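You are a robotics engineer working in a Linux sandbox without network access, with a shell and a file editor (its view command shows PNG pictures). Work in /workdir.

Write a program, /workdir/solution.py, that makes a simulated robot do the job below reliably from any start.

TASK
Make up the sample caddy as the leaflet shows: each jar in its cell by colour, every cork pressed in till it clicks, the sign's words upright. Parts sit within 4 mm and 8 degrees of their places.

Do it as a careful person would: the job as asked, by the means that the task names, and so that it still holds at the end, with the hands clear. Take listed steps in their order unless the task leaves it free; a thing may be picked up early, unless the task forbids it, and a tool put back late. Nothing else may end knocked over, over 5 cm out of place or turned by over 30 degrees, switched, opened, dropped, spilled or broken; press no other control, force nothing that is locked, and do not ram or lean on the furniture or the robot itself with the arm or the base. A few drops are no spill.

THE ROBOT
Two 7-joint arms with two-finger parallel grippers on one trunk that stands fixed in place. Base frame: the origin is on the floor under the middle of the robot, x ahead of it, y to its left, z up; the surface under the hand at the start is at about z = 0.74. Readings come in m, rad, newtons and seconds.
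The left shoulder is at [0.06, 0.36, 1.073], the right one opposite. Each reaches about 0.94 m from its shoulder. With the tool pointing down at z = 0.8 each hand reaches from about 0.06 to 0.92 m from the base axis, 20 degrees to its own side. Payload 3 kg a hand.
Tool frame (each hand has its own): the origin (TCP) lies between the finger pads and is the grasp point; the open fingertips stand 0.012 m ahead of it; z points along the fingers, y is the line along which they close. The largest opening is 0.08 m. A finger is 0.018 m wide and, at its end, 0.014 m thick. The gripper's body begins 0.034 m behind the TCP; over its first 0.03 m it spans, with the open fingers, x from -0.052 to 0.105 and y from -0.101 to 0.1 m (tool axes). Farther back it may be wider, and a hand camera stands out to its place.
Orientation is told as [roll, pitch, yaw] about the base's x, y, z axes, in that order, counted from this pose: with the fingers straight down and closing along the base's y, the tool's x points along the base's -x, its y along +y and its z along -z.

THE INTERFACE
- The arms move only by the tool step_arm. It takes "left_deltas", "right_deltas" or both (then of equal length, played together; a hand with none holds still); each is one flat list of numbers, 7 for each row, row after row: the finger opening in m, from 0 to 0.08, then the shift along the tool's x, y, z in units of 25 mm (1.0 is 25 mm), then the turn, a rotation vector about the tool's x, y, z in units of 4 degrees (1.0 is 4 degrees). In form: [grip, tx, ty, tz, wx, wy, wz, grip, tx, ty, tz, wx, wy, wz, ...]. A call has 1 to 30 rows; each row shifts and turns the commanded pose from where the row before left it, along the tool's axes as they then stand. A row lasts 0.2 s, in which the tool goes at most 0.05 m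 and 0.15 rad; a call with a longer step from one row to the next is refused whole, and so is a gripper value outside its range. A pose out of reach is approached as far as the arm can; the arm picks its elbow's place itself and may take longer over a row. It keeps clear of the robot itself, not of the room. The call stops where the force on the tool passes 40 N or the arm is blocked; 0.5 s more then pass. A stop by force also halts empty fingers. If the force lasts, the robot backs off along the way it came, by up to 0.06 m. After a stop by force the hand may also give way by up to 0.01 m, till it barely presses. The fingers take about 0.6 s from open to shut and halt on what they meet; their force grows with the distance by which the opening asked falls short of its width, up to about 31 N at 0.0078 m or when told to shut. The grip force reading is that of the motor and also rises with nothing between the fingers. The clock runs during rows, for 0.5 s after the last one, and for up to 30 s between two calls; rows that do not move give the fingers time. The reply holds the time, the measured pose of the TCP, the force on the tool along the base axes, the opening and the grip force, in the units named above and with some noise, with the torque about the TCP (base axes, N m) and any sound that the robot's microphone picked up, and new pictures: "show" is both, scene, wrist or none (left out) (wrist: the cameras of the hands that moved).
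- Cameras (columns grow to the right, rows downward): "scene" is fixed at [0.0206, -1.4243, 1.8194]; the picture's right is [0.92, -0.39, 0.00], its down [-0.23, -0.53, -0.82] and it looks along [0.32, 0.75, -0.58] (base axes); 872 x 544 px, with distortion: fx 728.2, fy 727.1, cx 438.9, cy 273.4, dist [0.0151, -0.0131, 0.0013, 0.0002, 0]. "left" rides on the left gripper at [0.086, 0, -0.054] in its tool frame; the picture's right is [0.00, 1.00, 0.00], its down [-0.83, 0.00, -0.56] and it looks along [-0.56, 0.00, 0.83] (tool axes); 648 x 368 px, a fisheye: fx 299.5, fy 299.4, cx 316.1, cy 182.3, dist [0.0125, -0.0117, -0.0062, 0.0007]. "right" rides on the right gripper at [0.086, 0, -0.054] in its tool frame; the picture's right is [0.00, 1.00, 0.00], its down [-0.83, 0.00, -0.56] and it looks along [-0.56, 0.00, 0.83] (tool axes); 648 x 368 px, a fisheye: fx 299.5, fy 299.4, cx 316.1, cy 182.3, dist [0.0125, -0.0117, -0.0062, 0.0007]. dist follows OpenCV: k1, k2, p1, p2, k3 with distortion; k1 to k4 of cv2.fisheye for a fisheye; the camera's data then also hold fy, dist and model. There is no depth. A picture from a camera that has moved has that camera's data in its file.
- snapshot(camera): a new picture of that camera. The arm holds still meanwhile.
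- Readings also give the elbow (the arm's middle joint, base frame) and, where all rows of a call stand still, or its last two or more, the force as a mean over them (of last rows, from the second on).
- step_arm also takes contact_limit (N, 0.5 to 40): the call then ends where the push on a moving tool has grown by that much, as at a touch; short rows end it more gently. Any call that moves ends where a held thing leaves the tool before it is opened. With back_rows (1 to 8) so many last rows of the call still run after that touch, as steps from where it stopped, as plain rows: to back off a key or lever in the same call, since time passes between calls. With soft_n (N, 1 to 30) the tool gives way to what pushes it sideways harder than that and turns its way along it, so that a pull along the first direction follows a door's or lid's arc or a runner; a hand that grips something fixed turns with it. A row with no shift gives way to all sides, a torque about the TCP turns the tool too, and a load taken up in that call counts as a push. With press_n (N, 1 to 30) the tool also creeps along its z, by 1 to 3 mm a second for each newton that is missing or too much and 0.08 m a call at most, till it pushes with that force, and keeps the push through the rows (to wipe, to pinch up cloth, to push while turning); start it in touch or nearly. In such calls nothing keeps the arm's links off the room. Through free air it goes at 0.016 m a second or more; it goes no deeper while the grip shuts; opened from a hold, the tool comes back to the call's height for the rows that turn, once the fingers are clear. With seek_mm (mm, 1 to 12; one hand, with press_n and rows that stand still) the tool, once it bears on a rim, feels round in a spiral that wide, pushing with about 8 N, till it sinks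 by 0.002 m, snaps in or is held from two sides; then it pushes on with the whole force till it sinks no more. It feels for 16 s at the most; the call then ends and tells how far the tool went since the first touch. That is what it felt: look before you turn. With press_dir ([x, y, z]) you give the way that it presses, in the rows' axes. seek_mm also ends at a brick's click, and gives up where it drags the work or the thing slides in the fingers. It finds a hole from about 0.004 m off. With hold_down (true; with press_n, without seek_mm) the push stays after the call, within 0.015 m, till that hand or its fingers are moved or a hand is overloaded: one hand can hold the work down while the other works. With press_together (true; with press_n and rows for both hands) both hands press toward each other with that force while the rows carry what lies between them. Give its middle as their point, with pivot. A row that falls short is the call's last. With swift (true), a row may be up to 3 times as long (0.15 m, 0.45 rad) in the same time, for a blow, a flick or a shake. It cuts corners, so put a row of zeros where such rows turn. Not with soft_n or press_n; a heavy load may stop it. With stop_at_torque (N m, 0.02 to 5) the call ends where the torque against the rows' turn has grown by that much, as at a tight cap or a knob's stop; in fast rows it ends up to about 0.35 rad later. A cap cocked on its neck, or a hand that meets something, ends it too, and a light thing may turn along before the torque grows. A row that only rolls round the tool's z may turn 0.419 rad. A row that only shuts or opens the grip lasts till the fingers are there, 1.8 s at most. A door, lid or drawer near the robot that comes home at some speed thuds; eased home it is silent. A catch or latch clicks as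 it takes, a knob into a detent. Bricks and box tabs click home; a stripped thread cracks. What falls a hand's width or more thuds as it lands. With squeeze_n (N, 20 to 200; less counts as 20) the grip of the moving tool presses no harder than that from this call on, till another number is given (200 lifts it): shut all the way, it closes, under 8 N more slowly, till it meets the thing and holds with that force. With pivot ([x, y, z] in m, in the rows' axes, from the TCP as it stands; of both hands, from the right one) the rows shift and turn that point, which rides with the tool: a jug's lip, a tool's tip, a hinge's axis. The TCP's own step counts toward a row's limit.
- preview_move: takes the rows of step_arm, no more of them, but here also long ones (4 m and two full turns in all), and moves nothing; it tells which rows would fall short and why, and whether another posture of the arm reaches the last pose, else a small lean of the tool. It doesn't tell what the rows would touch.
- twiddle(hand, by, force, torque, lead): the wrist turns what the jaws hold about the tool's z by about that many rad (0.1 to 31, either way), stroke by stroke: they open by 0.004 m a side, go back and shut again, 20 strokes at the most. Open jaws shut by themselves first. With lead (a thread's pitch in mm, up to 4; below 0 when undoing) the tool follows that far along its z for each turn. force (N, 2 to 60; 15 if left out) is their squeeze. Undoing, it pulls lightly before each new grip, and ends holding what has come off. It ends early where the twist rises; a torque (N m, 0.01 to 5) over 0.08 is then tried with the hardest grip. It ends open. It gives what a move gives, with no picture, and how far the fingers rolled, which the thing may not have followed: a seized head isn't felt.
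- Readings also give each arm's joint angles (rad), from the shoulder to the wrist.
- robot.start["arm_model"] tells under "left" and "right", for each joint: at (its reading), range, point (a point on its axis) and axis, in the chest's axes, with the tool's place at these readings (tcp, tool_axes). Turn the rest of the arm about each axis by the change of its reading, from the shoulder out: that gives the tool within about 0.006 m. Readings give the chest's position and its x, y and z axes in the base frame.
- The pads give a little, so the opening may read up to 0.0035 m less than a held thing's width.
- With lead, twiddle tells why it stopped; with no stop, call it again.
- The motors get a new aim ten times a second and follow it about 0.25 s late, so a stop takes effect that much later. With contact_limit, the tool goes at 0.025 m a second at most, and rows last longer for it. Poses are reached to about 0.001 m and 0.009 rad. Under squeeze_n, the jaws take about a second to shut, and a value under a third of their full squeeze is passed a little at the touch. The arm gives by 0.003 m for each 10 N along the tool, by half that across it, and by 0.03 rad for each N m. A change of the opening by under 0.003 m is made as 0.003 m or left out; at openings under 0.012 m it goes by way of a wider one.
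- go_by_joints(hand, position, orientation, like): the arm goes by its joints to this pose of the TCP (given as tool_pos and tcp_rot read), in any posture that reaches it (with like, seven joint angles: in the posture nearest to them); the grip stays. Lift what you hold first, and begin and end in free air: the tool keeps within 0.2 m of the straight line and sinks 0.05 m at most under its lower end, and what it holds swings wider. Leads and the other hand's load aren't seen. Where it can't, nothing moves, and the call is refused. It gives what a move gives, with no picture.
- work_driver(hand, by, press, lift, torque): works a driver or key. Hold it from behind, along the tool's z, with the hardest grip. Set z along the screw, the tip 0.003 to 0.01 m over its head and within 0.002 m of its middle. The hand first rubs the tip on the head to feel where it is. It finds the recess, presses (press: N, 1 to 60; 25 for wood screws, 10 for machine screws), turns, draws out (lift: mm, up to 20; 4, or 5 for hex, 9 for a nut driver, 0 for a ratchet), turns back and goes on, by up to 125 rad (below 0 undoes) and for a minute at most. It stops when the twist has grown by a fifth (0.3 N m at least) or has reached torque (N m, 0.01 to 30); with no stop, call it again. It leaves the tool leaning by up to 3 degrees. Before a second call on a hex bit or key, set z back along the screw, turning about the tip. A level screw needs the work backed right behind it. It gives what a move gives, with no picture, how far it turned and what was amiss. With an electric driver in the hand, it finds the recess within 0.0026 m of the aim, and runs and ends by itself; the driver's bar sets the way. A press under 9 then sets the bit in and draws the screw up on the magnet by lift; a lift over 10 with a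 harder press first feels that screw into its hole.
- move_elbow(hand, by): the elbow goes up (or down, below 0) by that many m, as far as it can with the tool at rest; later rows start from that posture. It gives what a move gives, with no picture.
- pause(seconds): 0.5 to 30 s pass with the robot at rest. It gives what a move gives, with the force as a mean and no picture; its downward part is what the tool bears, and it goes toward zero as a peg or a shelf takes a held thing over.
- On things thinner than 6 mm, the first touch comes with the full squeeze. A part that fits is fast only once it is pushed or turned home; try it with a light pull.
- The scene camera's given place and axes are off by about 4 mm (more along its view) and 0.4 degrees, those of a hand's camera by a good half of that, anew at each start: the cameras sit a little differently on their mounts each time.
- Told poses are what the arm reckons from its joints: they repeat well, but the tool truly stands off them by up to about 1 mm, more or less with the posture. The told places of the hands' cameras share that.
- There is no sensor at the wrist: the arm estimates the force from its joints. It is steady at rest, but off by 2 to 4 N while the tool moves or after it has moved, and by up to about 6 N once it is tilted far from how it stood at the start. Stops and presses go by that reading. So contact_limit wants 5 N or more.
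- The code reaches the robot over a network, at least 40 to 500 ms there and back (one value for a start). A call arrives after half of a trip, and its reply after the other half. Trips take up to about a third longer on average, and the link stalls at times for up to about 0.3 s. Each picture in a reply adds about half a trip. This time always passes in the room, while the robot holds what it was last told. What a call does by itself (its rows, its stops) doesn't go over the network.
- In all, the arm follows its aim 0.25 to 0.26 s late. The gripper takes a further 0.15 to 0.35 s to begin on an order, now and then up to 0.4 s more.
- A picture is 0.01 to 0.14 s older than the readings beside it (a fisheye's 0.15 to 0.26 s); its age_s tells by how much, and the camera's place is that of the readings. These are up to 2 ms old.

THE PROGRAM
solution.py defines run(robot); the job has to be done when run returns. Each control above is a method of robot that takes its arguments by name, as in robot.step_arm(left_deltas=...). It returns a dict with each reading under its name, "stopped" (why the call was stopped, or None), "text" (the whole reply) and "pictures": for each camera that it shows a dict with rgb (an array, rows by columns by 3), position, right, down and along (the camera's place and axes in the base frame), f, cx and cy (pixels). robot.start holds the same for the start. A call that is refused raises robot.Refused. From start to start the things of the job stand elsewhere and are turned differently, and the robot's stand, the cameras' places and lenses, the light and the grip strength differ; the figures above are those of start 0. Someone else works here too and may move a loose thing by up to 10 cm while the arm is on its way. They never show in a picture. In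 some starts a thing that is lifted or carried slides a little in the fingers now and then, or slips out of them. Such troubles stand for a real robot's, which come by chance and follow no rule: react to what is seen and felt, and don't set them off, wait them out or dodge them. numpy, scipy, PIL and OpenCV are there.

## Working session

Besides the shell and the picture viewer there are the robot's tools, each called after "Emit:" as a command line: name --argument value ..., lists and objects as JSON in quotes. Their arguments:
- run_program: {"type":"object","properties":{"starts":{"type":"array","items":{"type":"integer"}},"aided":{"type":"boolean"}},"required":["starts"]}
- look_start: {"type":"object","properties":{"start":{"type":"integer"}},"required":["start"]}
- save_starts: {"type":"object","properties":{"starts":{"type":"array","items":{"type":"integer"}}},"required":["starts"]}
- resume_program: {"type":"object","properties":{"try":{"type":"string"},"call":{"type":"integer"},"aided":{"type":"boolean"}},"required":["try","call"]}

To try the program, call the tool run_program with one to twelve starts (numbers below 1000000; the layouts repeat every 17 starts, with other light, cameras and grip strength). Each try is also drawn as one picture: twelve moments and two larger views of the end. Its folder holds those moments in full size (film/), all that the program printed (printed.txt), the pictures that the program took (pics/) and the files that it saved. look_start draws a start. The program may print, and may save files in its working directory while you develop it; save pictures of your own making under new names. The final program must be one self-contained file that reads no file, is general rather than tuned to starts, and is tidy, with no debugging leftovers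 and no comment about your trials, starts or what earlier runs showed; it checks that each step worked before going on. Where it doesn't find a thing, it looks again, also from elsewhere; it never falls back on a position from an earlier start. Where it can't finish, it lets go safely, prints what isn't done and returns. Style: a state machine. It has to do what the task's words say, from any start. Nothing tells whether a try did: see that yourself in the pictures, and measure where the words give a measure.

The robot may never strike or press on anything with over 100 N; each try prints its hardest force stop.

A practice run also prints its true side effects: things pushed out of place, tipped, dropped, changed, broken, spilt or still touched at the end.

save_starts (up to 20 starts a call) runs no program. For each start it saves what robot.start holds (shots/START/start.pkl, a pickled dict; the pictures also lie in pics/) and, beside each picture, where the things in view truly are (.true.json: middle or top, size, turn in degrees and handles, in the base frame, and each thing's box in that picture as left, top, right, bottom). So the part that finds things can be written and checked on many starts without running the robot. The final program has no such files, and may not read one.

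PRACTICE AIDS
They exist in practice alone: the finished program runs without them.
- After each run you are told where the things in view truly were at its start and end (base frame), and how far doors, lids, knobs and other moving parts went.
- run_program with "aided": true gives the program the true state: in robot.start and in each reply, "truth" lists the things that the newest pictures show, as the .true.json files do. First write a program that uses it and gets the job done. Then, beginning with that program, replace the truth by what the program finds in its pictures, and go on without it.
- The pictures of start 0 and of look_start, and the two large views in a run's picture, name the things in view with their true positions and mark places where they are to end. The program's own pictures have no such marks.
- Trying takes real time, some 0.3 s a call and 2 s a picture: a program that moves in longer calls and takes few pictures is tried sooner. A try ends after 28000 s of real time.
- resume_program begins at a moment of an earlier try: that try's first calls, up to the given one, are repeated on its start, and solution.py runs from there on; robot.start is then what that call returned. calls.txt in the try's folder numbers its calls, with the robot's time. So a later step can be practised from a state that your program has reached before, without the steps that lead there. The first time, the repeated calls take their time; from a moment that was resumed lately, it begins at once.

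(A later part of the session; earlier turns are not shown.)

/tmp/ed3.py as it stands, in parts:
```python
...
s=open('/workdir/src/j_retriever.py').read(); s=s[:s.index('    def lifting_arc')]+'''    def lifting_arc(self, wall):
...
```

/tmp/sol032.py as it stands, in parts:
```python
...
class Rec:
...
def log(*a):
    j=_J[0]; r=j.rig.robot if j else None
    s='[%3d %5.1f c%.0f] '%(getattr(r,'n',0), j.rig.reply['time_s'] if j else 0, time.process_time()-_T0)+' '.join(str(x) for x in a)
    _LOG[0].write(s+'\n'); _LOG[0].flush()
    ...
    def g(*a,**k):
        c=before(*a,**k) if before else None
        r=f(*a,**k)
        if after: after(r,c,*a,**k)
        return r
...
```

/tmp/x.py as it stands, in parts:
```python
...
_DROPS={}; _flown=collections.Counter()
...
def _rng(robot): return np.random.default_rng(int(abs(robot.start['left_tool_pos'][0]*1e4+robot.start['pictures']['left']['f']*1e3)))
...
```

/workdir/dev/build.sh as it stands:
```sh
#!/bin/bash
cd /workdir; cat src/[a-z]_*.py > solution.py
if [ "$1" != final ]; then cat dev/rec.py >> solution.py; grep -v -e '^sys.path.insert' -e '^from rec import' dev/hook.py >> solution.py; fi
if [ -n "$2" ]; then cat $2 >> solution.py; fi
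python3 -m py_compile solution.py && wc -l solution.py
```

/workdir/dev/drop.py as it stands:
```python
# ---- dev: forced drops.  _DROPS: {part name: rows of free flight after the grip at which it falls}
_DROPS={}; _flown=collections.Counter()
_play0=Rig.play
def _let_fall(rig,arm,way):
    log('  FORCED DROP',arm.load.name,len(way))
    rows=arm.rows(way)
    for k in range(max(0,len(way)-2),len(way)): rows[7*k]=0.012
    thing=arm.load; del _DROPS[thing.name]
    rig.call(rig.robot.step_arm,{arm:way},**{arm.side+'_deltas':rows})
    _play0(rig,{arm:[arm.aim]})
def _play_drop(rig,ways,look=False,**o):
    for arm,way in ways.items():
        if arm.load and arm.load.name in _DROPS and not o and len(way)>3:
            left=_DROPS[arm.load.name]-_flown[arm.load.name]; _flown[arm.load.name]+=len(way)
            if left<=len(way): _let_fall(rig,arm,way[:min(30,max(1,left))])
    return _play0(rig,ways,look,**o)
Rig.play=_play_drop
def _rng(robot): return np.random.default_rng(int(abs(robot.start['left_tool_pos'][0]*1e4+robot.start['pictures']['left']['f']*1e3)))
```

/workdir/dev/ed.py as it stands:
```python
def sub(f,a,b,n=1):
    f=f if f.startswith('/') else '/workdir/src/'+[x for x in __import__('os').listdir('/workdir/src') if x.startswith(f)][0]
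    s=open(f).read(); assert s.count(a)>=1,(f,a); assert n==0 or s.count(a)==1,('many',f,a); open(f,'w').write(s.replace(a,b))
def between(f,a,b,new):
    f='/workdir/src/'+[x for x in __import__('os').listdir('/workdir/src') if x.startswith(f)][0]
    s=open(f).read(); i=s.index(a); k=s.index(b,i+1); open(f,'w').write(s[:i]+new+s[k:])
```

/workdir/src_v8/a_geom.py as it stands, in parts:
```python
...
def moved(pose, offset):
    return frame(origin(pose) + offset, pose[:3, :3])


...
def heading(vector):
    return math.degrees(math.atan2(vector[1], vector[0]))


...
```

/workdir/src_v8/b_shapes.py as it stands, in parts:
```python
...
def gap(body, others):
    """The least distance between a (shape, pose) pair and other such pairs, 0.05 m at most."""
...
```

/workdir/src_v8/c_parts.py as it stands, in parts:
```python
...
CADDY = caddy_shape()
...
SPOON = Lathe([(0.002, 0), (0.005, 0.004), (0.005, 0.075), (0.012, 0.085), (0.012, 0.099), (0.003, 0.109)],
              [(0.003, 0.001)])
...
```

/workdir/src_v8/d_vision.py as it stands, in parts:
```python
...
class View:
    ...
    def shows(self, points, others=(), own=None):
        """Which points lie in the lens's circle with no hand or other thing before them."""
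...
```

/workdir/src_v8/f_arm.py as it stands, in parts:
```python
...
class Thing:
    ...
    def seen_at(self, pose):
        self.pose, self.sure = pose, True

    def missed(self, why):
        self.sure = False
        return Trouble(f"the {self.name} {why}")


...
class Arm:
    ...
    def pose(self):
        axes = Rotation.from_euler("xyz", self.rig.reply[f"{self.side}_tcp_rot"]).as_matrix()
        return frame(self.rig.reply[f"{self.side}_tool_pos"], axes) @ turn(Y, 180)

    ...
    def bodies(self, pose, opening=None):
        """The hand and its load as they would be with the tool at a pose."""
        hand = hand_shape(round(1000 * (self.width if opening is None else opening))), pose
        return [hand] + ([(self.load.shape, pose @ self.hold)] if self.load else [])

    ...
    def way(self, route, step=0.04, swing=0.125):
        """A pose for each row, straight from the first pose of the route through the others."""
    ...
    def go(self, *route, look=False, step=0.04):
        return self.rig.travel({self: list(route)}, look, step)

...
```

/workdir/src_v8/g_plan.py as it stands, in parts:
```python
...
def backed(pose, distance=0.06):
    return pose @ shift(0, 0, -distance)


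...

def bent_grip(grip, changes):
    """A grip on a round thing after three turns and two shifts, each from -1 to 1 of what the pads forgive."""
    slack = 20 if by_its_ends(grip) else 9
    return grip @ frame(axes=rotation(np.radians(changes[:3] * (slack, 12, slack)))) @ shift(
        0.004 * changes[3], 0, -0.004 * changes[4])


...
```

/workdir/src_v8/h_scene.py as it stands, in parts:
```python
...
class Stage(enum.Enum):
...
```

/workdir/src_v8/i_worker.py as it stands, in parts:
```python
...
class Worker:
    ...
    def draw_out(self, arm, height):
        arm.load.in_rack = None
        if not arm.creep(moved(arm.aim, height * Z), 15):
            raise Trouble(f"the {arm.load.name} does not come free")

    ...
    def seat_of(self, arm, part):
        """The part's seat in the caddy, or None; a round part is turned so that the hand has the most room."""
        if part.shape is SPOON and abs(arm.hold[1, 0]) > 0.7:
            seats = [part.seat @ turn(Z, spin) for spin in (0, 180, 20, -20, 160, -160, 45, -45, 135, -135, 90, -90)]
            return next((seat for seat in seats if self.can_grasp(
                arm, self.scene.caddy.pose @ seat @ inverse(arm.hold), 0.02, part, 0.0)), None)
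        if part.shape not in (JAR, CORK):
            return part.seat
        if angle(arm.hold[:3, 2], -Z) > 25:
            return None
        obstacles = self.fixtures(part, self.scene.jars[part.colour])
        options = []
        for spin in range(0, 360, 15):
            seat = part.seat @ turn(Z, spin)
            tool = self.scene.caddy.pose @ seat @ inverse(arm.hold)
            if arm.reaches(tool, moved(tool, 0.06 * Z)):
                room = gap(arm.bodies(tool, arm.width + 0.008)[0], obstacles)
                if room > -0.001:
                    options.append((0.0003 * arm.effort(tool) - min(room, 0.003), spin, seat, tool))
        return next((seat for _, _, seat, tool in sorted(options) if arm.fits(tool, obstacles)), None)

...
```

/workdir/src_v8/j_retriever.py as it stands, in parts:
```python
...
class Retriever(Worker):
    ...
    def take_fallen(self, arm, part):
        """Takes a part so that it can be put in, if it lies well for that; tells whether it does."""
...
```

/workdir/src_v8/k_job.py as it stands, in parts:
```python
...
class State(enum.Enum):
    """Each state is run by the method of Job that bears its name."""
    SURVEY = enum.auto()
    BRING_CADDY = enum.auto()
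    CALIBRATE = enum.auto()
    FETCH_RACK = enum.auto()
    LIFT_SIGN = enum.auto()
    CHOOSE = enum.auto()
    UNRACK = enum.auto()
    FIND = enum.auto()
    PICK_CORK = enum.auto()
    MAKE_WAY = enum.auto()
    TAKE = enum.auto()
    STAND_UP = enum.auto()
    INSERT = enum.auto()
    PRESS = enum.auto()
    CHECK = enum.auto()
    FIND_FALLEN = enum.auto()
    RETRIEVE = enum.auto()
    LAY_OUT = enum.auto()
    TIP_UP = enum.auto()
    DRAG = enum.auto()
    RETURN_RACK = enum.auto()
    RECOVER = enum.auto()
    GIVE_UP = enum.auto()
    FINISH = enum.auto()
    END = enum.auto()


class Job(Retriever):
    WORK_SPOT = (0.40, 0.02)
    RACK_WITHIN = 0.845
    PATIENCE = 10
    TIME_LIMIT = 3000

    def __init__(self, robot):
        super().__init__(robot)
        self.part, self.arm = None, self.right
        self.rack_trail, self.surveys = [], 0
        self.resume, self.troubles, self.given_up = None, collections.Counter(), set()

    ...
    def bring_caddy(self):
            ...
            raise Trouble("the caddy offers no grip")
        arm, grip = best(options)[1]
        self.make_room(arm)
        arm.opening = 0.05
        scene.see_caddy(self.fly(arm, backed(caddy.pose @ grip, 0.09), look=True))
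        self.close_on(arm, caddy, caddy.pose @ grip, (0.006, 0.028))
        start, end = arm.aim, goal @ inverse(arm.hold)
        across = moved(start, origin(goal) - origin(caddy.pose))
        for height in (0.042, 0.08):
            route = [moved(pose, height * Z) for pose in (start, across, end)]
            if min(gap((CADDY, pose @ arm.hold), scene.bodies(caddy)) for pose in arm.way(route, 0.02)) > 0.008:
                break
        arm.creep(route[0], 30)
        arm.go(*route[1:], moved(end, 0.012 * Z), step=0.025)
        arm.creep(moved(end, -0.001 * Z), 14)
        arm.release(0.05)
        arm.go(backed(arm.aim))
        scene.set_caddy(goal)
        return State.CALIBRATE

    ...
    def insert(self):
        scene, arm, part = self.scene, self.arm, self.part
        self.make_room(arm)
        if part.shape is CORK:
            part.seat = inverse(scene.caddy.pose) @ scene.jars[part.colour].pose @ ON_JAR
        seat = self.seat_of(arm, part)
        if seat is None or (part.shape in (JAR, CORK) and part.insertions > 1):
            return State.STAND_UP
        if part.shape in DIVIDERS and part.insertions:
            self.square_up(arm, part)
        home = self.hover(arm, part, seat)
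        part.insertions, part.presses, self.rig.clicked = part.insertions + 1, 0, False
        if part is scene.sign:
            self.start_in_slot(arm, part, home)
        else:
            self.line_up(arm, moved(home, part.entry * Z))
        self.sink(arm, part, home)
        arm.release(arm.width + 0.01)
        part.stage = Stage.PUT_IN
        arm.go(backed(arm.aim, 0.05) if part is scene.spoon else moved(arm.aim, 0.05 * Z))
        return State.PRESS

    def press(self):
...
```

```bash
cd /workdir/dev; python3 - <<'E'
from ed import *
sub('k_','''        for height in (0.042, 0.08):
            route = [moved(pose, height * Z) for pose in (start, across, end)]
            if min(gap((CADDY, pose @ arm.hold), scene.bodies(caddy)) for pose in arm.way(route, 0.02)) > 0.008:
                break
''','''        for height in (0.07, 0.11):
            route = [moved(pose, height * Z) for pose in (start, across, end)]
            hanging = [(CADDY, moved(pose @ arm.hold, -self.DROOP * Z)) for pose in arm.way(route, 0.02)]
            if min(gap(body, scene.bodies(caddy)) for body in hanging) > 0.008:
                break
''')
sub('k_','''    RACK_WITHIN = 0.845
''','''    DROOP = 0.028  # How far the caddy's free side may hang down while it is carried by one wall.
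    RACK_WITHIN = 0.845
''')
sub('k_','''    INSERT = enum.auto()
''','''    INSERT = enum.auto()
    TURN_SPOON = enum.auto()
''')
sub('k_','''        part.stage = Stage.PUT_IN
        arm.go(backed(arm.aim, 0.05) if part is scene.spoon else moved(arm.aim, 0.05 * Z))
        return State.PRESS
''','''        askew = part is scene.spoon and by_its_handle(arm.hold)
        if askew:
            part.seen_at(scene.caddy.pose @ seat)
        else:
            part.stage = Stage.PUT_IN
        arm.go(backed(arm.aim, 0.05) if part is scene.spoon else moved(arm.aim, 0.05 * Z))
        return State.TURN_SPOON if askew else State.PRESS

    def turn_spoon(self):
        """A spoon that has gone in by its handle is taken by its bowl, to be put in facing as the leaflet shows."""
        self.part.insertions = 0
        if not self.take_fallen(self.arm, self.part):
            raise self.part.missed("offers no grip")
        self.draw_out(self.arm, 0.035)
        return State.INSERT
''')
sub('i_','part.shape is SPOON and abs(arm.hold[1, 0]) > 0.7:','part.shape is SPOON and by_its_handle(arm.hold):')
sub('g_','''def bent_grip(''','''def by_its_handle(hold):
    """Whether the fingers close across the spoon's breadth, and so not on the faces of its bowl."""
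    return abs(hold[1, 0]) > 0.7


def bent_grip(''')
E
cat > x10.py <<'E'
# ---- dev: caddy carry, then a forced spoon drop; jars and corks are imagined in the caddy
def run(robot):
    _LOG[0]=open('log.txt','w'); g=_rng(robot)
    j=Job(Rec(robot,None)); _J[0]=j; s=j.scene
    j.given_up|=set(s.corks)|set(s.jars.values())|set(s.dividers)|{s.sign}
    _DROPS['spoon']=int(g.integers(3,12))
    Job.lift_sign=lambda j: State.CHOOSE
    so=Job.seat_of
    def seat_of(j,arm,part):
        th=[*s.jars.values(),*s.corks]
        for t in th: t.seen_at(s.caddy.pose@t.seat)
        r=so(j,arm,part)
        for t in th: t.pose,t.sure=None,False
        log('  seat spin',None if r is None else round(heading(r[:3,0]))); return r
    Job.seat_of=seat_of
    ch=Job.choose
    def choose(j):
        if s.spoon.stage is Stage.DONE or j.rig.robot.n>_CAP or j.troubles[State.CHOOSE,s.spoon]>3: return State.END
        return ch(j)
    Job.choose=choose
    log('PLAN',_DROPS); print(_DROPS)
    try: j.run()
    except Exception:
        log(traceback.format_exc()); print('EXC',traceback.format_exc().splitlines()[-1][:200])
    log('END'); print('spoon',s.spoon.stage.name)
_CAP=110
E
cd /workdir; cat dev/drop.py dev/x10.py > /tmp/x.py; bash dev/build.sh dev /tmp/x.py
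```

```text
2842 solution.py
```

View /workdir/v/c.png

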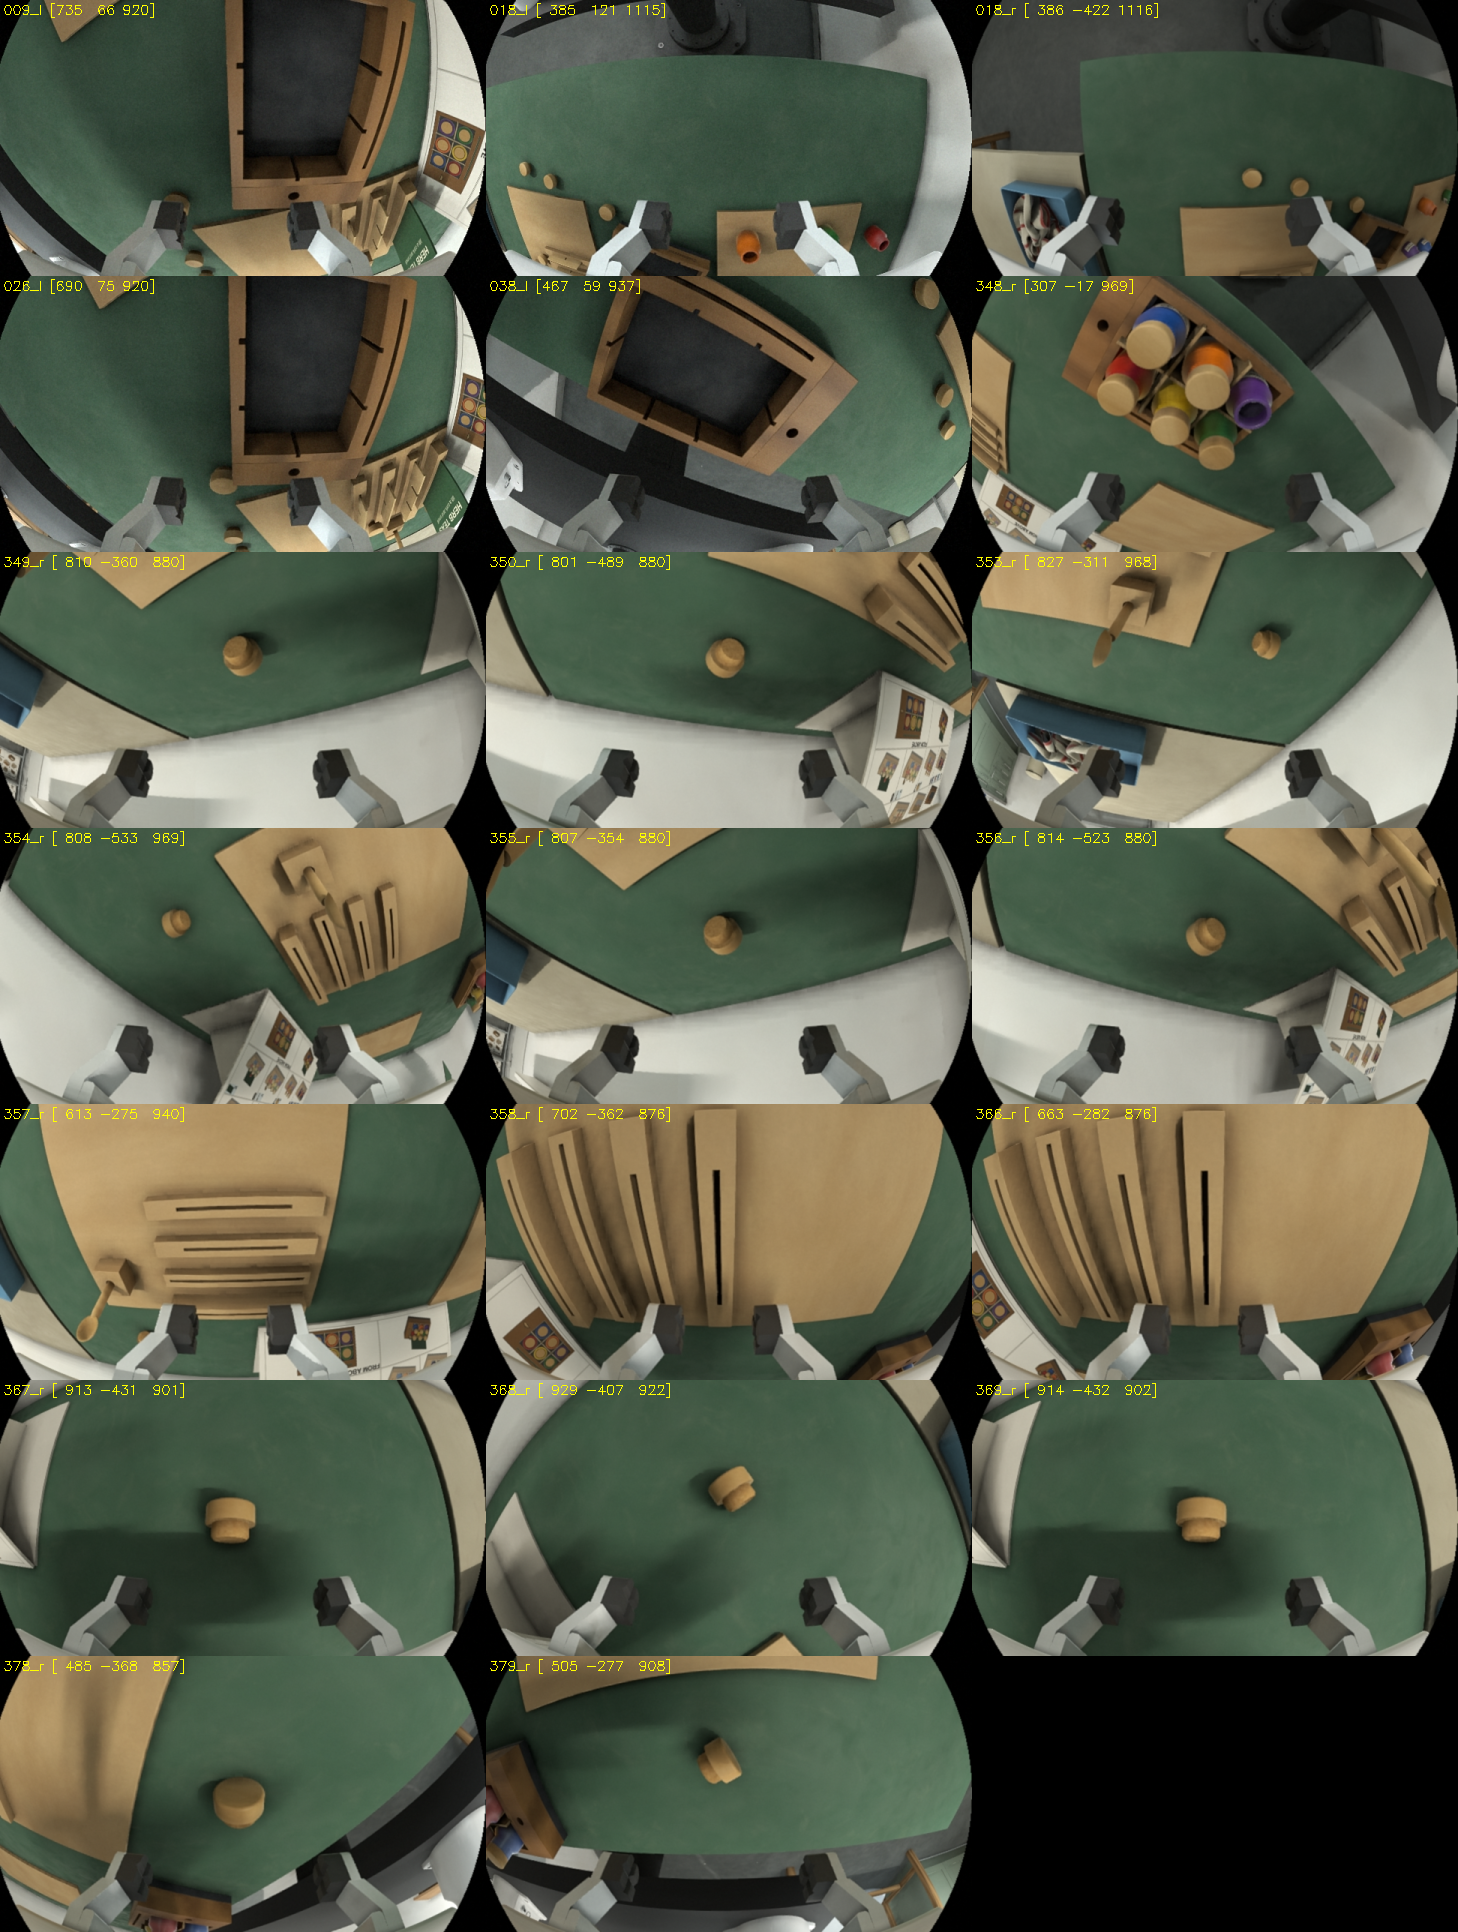

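Emit:
run_program --starts '[214,217,211,156,162,180]' --aided true

```text
start 214: the program ran to its end; ended at 286 s after 84 calls; force stops 0; side effects: caddy cork4 on the floor; picture: runs/034_start214/film.png
truly, at the start (base frame, m): sample caddy middle [0.721, 0.005, 0.762], turned -98.0 degrees; long divider middle [0.791, -0.222, 0.768], turned -90.0 degrees; short divider middle [0.746, -0.222, 0.768], turned -90.0 degrees; short divider middle [0.701, -0.222, 0.768], turned -90.0 degrees; sample jar middle [0.58, 0.273, 0.778], turned -90.0 degrees; sample jar middle [0.771, 0.376, 0.778], turned 26.0 degrees; sample jar middle [0.587, 0.384, 0.778], turned -150.0 degrees; sample jar middle [0.777, 0.238, 0.778], turned 67.0 degrees; sample jar middle [0.609, 0.204, 0.778], turned 20.0 degrees; sample jar middle [0.751, 0.308, 0.778], turned -90.0 degrees; sample spoon middle [0.786, -0.372, 0.802], turned -90.0 degrees; header sign middle [0.836, -0.222, 0.805], turned -90.0 degrees; cork stopper middle [0.925, -0.236, 0.751], turned -51.0 degrees; cork stopper middle [0.774, -0.437, 0.755], turned -140.0 degrees; cork stopper middle [0.907, -0.325, 0.751], turned 38.0 degrees; cork stopper middle [0.729, -0.336, 0.759], turned -3.0 degrees
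truly, at the end (base frame, m): sample caddy middle [0.4, 0.022, 0.762], turned -89.0 degrees; long divider middle [0.791, -0.222, 0.768], turned -90.0 degrees; short divider middle [0.746, -0.222, 0.768], turned -90.0 degrees; short divider middle [0.701, -0.222, 0.768], turned -90.0 degrees; sample jar middle [0.58, 0.273, 0.778], turned -90.0 degrees; sample jar middle [0.771, 0.376, 0.778], turned 26.0 degrees; sample jar middle [0.587, 0.384, 0.778], turned -150.0 degrees; sample jar middle [0.777, 0.238, 0.778], turned 67.0 degrees; sample jar middle [0.609, 0.204, 0.778], turned 20.0 degrees; sample jar middle [0.751, 0.308, 0.778], turned -90.0 degrees; sample spoon middle [0.393, -0.059, 0.808], turned -89.0 degrees; header sign middle [0.836, -0.222, 0.805], turned -90.0 degrees; cork stopper middle [0.925, -0.236, 0.751], turned -51.0 degrees; cork stopper middle [0.774, -0.437, 0.755], turned -140.0 degrees; cork stopper middle [0.907, -0.325, 0.751], turned 38.0 degrees; cork stopper middle [0.729, -0.336, 0.759], turned -3.0 degrees
{'spoon': 10}
spoon DONE

start 217: the program ran to its end; ended at 200 s after 63 calls; force stops 0; side effects: none; picture: runs/034_start217/film.png
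truly, at the start (base frame, m): sample caddy middle [0.707, 0.112, 0.762], turned 49.0 degrees; long divider middle [0.791, -0.122, 0.768], turned -90.0 degrees; short divider middle [0.746, -0.122, 0.768], turned -90.0 degrees; short divider middle [0.701, -0.122, 0.768], turned -90.0 degrees; sample jar middle [0.532, 0.363, 0.778], turned -5.0 degrees; sample jar middle [0.751, 0.498, 0.778], turned -90.0 degrees; sample jar middle [0.554, 0.54, 0.778], turned 77.0 degrees; sample jar middle [0.762, 0.286, 0.778], turned -55.0 degrees; sample jar middle [0.688, 0.344, 0.778], turned -94.0 degrees; sample jar middle [0.749, 0.42, 0.778], turned 52.0 degrees; sample spoon middle [0.786, -0.272, 0.802], turned -90.0 degrees; header sign middle [0.836, -0.122, 0.805], turned -90.0 degrees; cork stopper middle [0.621, -0.246, 0.759], turned -17.0 degrees; cork stopper middle [0.623, -0.317, 0.759], turned -49.0 degrees; cork stopper middle [0.489, -0.026, 0.751], turned 119.0 degrees; cork stopper middle [0.488, 0.188, 0.751], turned -175.0 degrees
truly, at the end (base frame, m): sample caddy middle [0.389, 0.021, 0.762], turned -90.0 degrees; long divider middle [0.791, -0.122, 0.768], turned -90.0 degrees; short divider middle [0.746, -0.122, 0.768], turned -90.0 degrees; short divider middle [0.701, -0.122, 0.768], turned -90.0 degrees; sample jar middle [0.532, 0.363, 0.778], turned -5.0 degrees; sample jar middle [0.751, 0.498, 0.778], turned -90.0 degrees; sample jar middle [0.554, 0.54, 0.778], turned 77.0 degrees; sample jar middle [0.762, 0.286, 0.778], turned -55.0 degrees; sample jar middle [0.688, 0.344, 0.778], turned -94.0 degrees; sample jar middle [0.749, 0.42, 0.778], turned 52.0 degrees; sample spoon middle [0.381, -0.058, 0.808], turned -91.0 degrees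; header sign middle [0.836, -0.122, 0.805], turned -90.0 degrees; cork stopper middle [0.621, -0.246, 0.759], turned -17.0 degrees; cork stopper middle [0.623, -0.317, 0.759], turned -49.0 degrees; cork stopper middle [0.489, -0.026, 0.751], turned 119.0 degrees; cork stopper middle [0.488, 0.188, 0.751], turned -175.0 degrees
{'spoon': 7}
spoon DONE

start 211: the program ran to its end; ended at 282 s after 89 calls; force stops 0; side effects: none; picture: runs/034_start211/film.png
truly, at the start (base frame, m): sample caddy middle [0.765, -0.029, 0.762], turned -109.0 degrees; long divider middle [0.841, -0.272, 0.768], turned -90.0 degrees; short divider middle [0.796, -0.272, 0.768], turned -90.0 degrees; short divider middle [0.751, -0.272, 0.768], turned -90.0 degrees; sample jar middle [0.639, 0.321, 0.778], turned 51.0 degrees; sample jar middle [0.859, 0.372, 0.778], turned 98.0 degrees; sample jar middle [0.667, 0.462, 0.77], turned 165.0 degrees; sample jar middle [0.785, 0.165, 0.778], turned -64.0 degrees; sample jar middle [0.64, 0.166, 0.778], turned 89.0 degrees; sample jar middle [0.801, 0.258, 0.778], turned -90.0 degrees; sample spoon middle [0.836, -0.422, 0.802], turned -90.0 degrees; header sign middle [0.886, -0.272, 0.805], turned -90.0 degrees; cork stopper middle [0.52, -0.345, 0.751], turned -130.0 degrees; cork stopper middle [0.541, -0.255, 0.751], turned 123.0 degrees; cork stopper middle [0.594, -0.11, 0.751], turned 93.0 degrees; cork stopper middle [0.847, -0.503, 0.751], turned -150.0 degrees
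truly, at the end (base frame, m): sample caddy middle [0.398, 0.022, 0.762], turned -90.0 degrees; long divider middle [0.79, -0.274, 0.768], turned -89.0 degrees; short divider middle [0.745, -0.275, 0.768], turned -89.0 degrees; short divider middle [0.7, -0.276, 0.768], turned -89.0 degrees; sample jar middle [0.639, 0.321, 0.778], turned 51.0 degrees; sample jar middle [0.859, 0.372, 0.778], turned 98.0 degrees; sample jar middle [0.667, 0.462, 0.77], turned 165.0 degrees; sample jar middle [0.785, 0.165, 0.778], turned -64.0 degrees; sample jar middle [0.64, 0.166, 0.778], turned 89.0 degrees; sample jar middle [0.801, 0.258, 0.778], turned -90.0 degrees; sample spoon middle [0.391, -0.059, 0.808], turned -89.0 degrees; header sign middle [0.835, -0.274, 0.805], turned -89.0 degrees; cork stopper middle [0.519, -0.345, 0.751], turned -130.0 degrees; cork stopper middle [0.518, -0.256, 0.751], turned 118.0 degrees; cork stopper middle [0.594, -0.11, 0.751], turned 93.0 degrees; cork stopper middle [0.847, -0.503, 0.751], turned -150.0 degrees
{'spoon': 8}
spoon DONE

start 156: the program ran to its end; ended at 248 s after 68 calls; force stops 0; side effects: caddy spoon is still touched; picture: runs/034_start156/film.png
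truly, at the start (base frame, m): sample caddy middle [0.746, 0.068, 0.762], turned -90.0 degrees; long divider middle [0.841, -0.172, 0.768], turned -90.0 degrees; short divider middle [0.796, -0.172, 0.768], turned -90.0 degrees; short divider middle [0.751, -0.172, 0.768], turned -90.0 degrees; sample jar middle [0.601, 0.3, 0.778], turned -156.0 degrees; sample jar middle [0.832, 0.408, 0.778], turned -32.0 degrees; sample jar middle [0.606, 0.407, 0.778], turned 59.0 degrees; sample jar middle [0.785, 0.21, 0.778], turned 33.0 degrees; sample jar middle [0.62, 0.225, 0.778], turned -146.0 degrees; sample jar middle [0.826, 0.296, 0.778], turned -149.0 degrees; sample spoon middle [0.836, -0.322, 0.802], turned -90.0 degrees; header sign middle [0.886, -0.172, 0.805], turned -90.0 degrees; cork stopper middle [0.637, 0.077, 0.751], turned 49.0 degrees; cork stopper middle [0.893, -0.395, 0.751], turned 105.0 degrees; cork stopper middle [0.704, -0.348, 0.759], turned -79.0 degrees; cork stopper middle [0.677, -0.074, 0.759], turned -165.0 degrees
truly, at the end (base frame, m): sample caddy middle [0.399, 0.015, 0.762], turned -90.0 degrees; long divider middle [0.791, -0.174, 0.768], turned -90.0 degrees; short divider middle [0.746, -0.174, 0.768], turned -90.0 degrees; short divider middle [0.7, -0.175, 0.768], turned -89.0 degrees; sample jar middle [0.601, 0.3, 0.778], turned -156.0 degrees; sample jar middle [0.832, 0.408, 0.778], turned -32.0 degrees; sample jar middle [0.606, 0.407, 0.778], turned 59.0 degrees; sample jar middle [0.785, 0.21, 0.778], turned 33.0 degrees; sample jar middle [0.62, 0.225, 0.778], turned -146.0 degrees; sample jar middle [0.826, 0.296, 0.778], turned -149.0 degrees; sample spoon middle [0.387, -0.061, 0.881], turned -135.0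 degrees; header sign middle [0.836, -0.174, 0.805], turned -89.0 degrees; cork stopper middle [0.637, 0.077, 0.751], turned 49.0 degrees; cork stopper middle [0.893, -0.395, 0.751], turned 105.0 degrees; cork stopper middle [0.656, -0.35, 0.759], turned -78.0 degrees; cork stopper middle [0.627, -0.076, 0.759], turned -165.0 degrees
{'spoon': 6}
spoon LOOSE

start 162: the program ran to its end; ended at 290 s after 80 calls; force stops 2, the hardest at 40 N; side effects: none; picture: runs/034_start162/film.png
truly, at the start (base frame, m): sample caddy middle [0.746, -0.032, 0.762], turned -90.0 degrees; long divider middle [0.841, -0.272, 0.768], turned -90.0 degrees; short divider middle [0.796, -0.272, 0.768], turned -90.0 degrees; short divider middle [0.751, -0.272, 0.768], turned -90.0 degrees; sample jar middle [0.625, 0.254, 0.778], turned 167.0 degrees; sample jar middle [0.8, 0.399, 0.778], turned -17.0 degrees; sample jar middle [0.67, 0.467, 0.77], turned 172.0 degrees; sample jar middle [0.829, 0.146, 0.778], turned 63.0 degrees; sample jar middle [0.73, 0.165, 0.778], turned 111.0 degrees; sample jar middle [0.846, 0.242, 0.778], turned -138.0 degrees; sample spoon middle [0.836, -0.422, 0.802], turned -90.0 degrees; header sign middle [0.886, -0.272, 0.805], turned -90.0 degrees; cork stopper middle [0.673, -0.297, 0.759], turned -19.0 degrees; cork stopper middle [0.865, -0.044, 0.751], turned -156.0 degrees; cork stopper middle [0.562, -0.122, 0.751], turned -117.0 degrees; cork stopper middle [0.683, -0.533, 0.751], turned -9.0 degrees
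truly, at the end (base frame, m): sample caddy middle [0.429, 0.23, 0.762], turned -90.0 degrees; long divider middle [0.841, -0.272, 0.768], turned -90.0 degrees; short divider middle [0.796, -0.272, 0.768], turned -90.0 degrees; short divider middle [0.751, -0.272, 0.768], turned -90.0 degrees; sample jar middle [0.625, 0.254, 0.778], turned 167.0 degrees; sample jar middle [0.8, 0.399, 0.778], turned -17.0 degrees; sample jar middle [0.67, 0.467, 0.77], turned 172.0 degrees; sample jar middle [0.829, 0.146, 0.778], turned 63.0 degrees; sample jar middle [0.73, 0.165, 0.778], turned 111.0 degrees; sample jar middle [0.846, 0.242, 0.778], turned -138.0 degrees; sample spoon middle [0.836, -0.422, 0.802], turned -90.0 degrees; header sign middle [0.886, -0.272, 0.805], turned -90.0 degrees; cork stopper middle [0.673, -0.297, 0.759], turned -19.0 degrees; cork stopper middle [0.865, -0.044, 0.751], turned -156.0 degrees; cork stopper middle [0.562, -0.122, 0.751], turned -117.0 degrees; cork stopper middle [0.683, -0.533, 0.751], turned -9.0 degrees
{'spoon': 8}
Giving up: the left arm has no free way.
Not done: long divider, first short divider, second short divider, red jar, yellow jar, green jar, blue jar, orange jar, purple jar, cork of the red jar, cork of the yellow jar, cork of the green jar, cork of the blue jar, cork of the orange jar, cork of the purple jar, spoon, sign
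spoon LOOSE

start 180: the program ran to its end; ended at 297 s after 57 calls; force stops 0; side effects: none; picture: runs/034_start180/film.png
truly, at the start (base frame, m): sample caddy middle [0.721, 0.005, 0.762], turned -98.0 degrees; long divider middle [0.791, -0.222, 0.768], turned -90.0 degrees; short divider middle [0.746, -0.222, 0.768], turned -90.0 degrees; short divider middle [0.701, -0.222, 0.768], turned -90.0 degrees; sample jar middle [0.58, 0.273, 0.778], turned -90.0 degrees; sample jar middle [0.771, 0.376, 0.778], turned 26.0 degrees; sample jar middle [0.587, 0.384, 0.778], turned -150.0 degrees; sample jar middle [0.777, 0.238, 0.778], turned 67.0 degrees; sample jar middle [0.609, 0.204, 0.778], turned 20.0 degrees; sample jar middle [0.751, 0.308, 0.778], turned -90.0 degrees; sample spoon middle [0.786, -0.372, 0.802], turned -90.0 degrees; header sign middle [0.836, -0.222, 0.805], turned -90.0 degrees; cork stopper middle [0.926, -0.236, 0.751], turned -51.0 degrees; cork stopper middle [0.775, -0.436, 0.755], turned -140.0 degrees; cork stopper middle [0.907, -0.324, 0.751], turned 38.0 degrees; cork stopper middle [0.729, -0.336, 0.759], turned -3.0 degrees
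truly, at the end (base frame, m): sample caddy middle [0.398, 0.02, 0.762], turned -90.0 degrees; long divider middle [0.79, -0.222, 0.768], turned -90.0 degrees; short divider middle [0.745, -0.222, 0.768], turned -90.0 degrees; short divider middle [0.7, -0.222, 0.768], turned -90.0 degrees; sample jar middle [0.58, 0.273, 0.778], turned -90.0 degrees; sample jar middle [0.771, 0.376, 0.778], turned 26.0 degrees; sample jar middle [0.587, 0.384, 0.778], turned -150.0 degrees; sample jar middle [0.777, 0.238, 0.778], turned 67.0 degrees; sample jar middle [0.609, 0.204, 0.778], turned 20.0 degrees; sample jar middle [0.751, 0.308, 0.778], turned -90.0 degrees; sample spoon middle [0.747, -0.314, 0.756], turned -92.0 degrees; header sign middle [0.835, -0.222, 0.805], turned -90.0 degrees; cork stopper middle [0.926, -0.236, 0.751], turned -51.0 degrees; cork stopper middle [0.775, -0.436, 0.755], turned -140.0 degrees; cork stopper middle [0.907, -0.324, 0.751], turned 38.0 degrees; cork stopper middle [0.728, -0.336, 0.759], turned -3.0 degrees
{'spoon': 4}
spoon LOOSE
```

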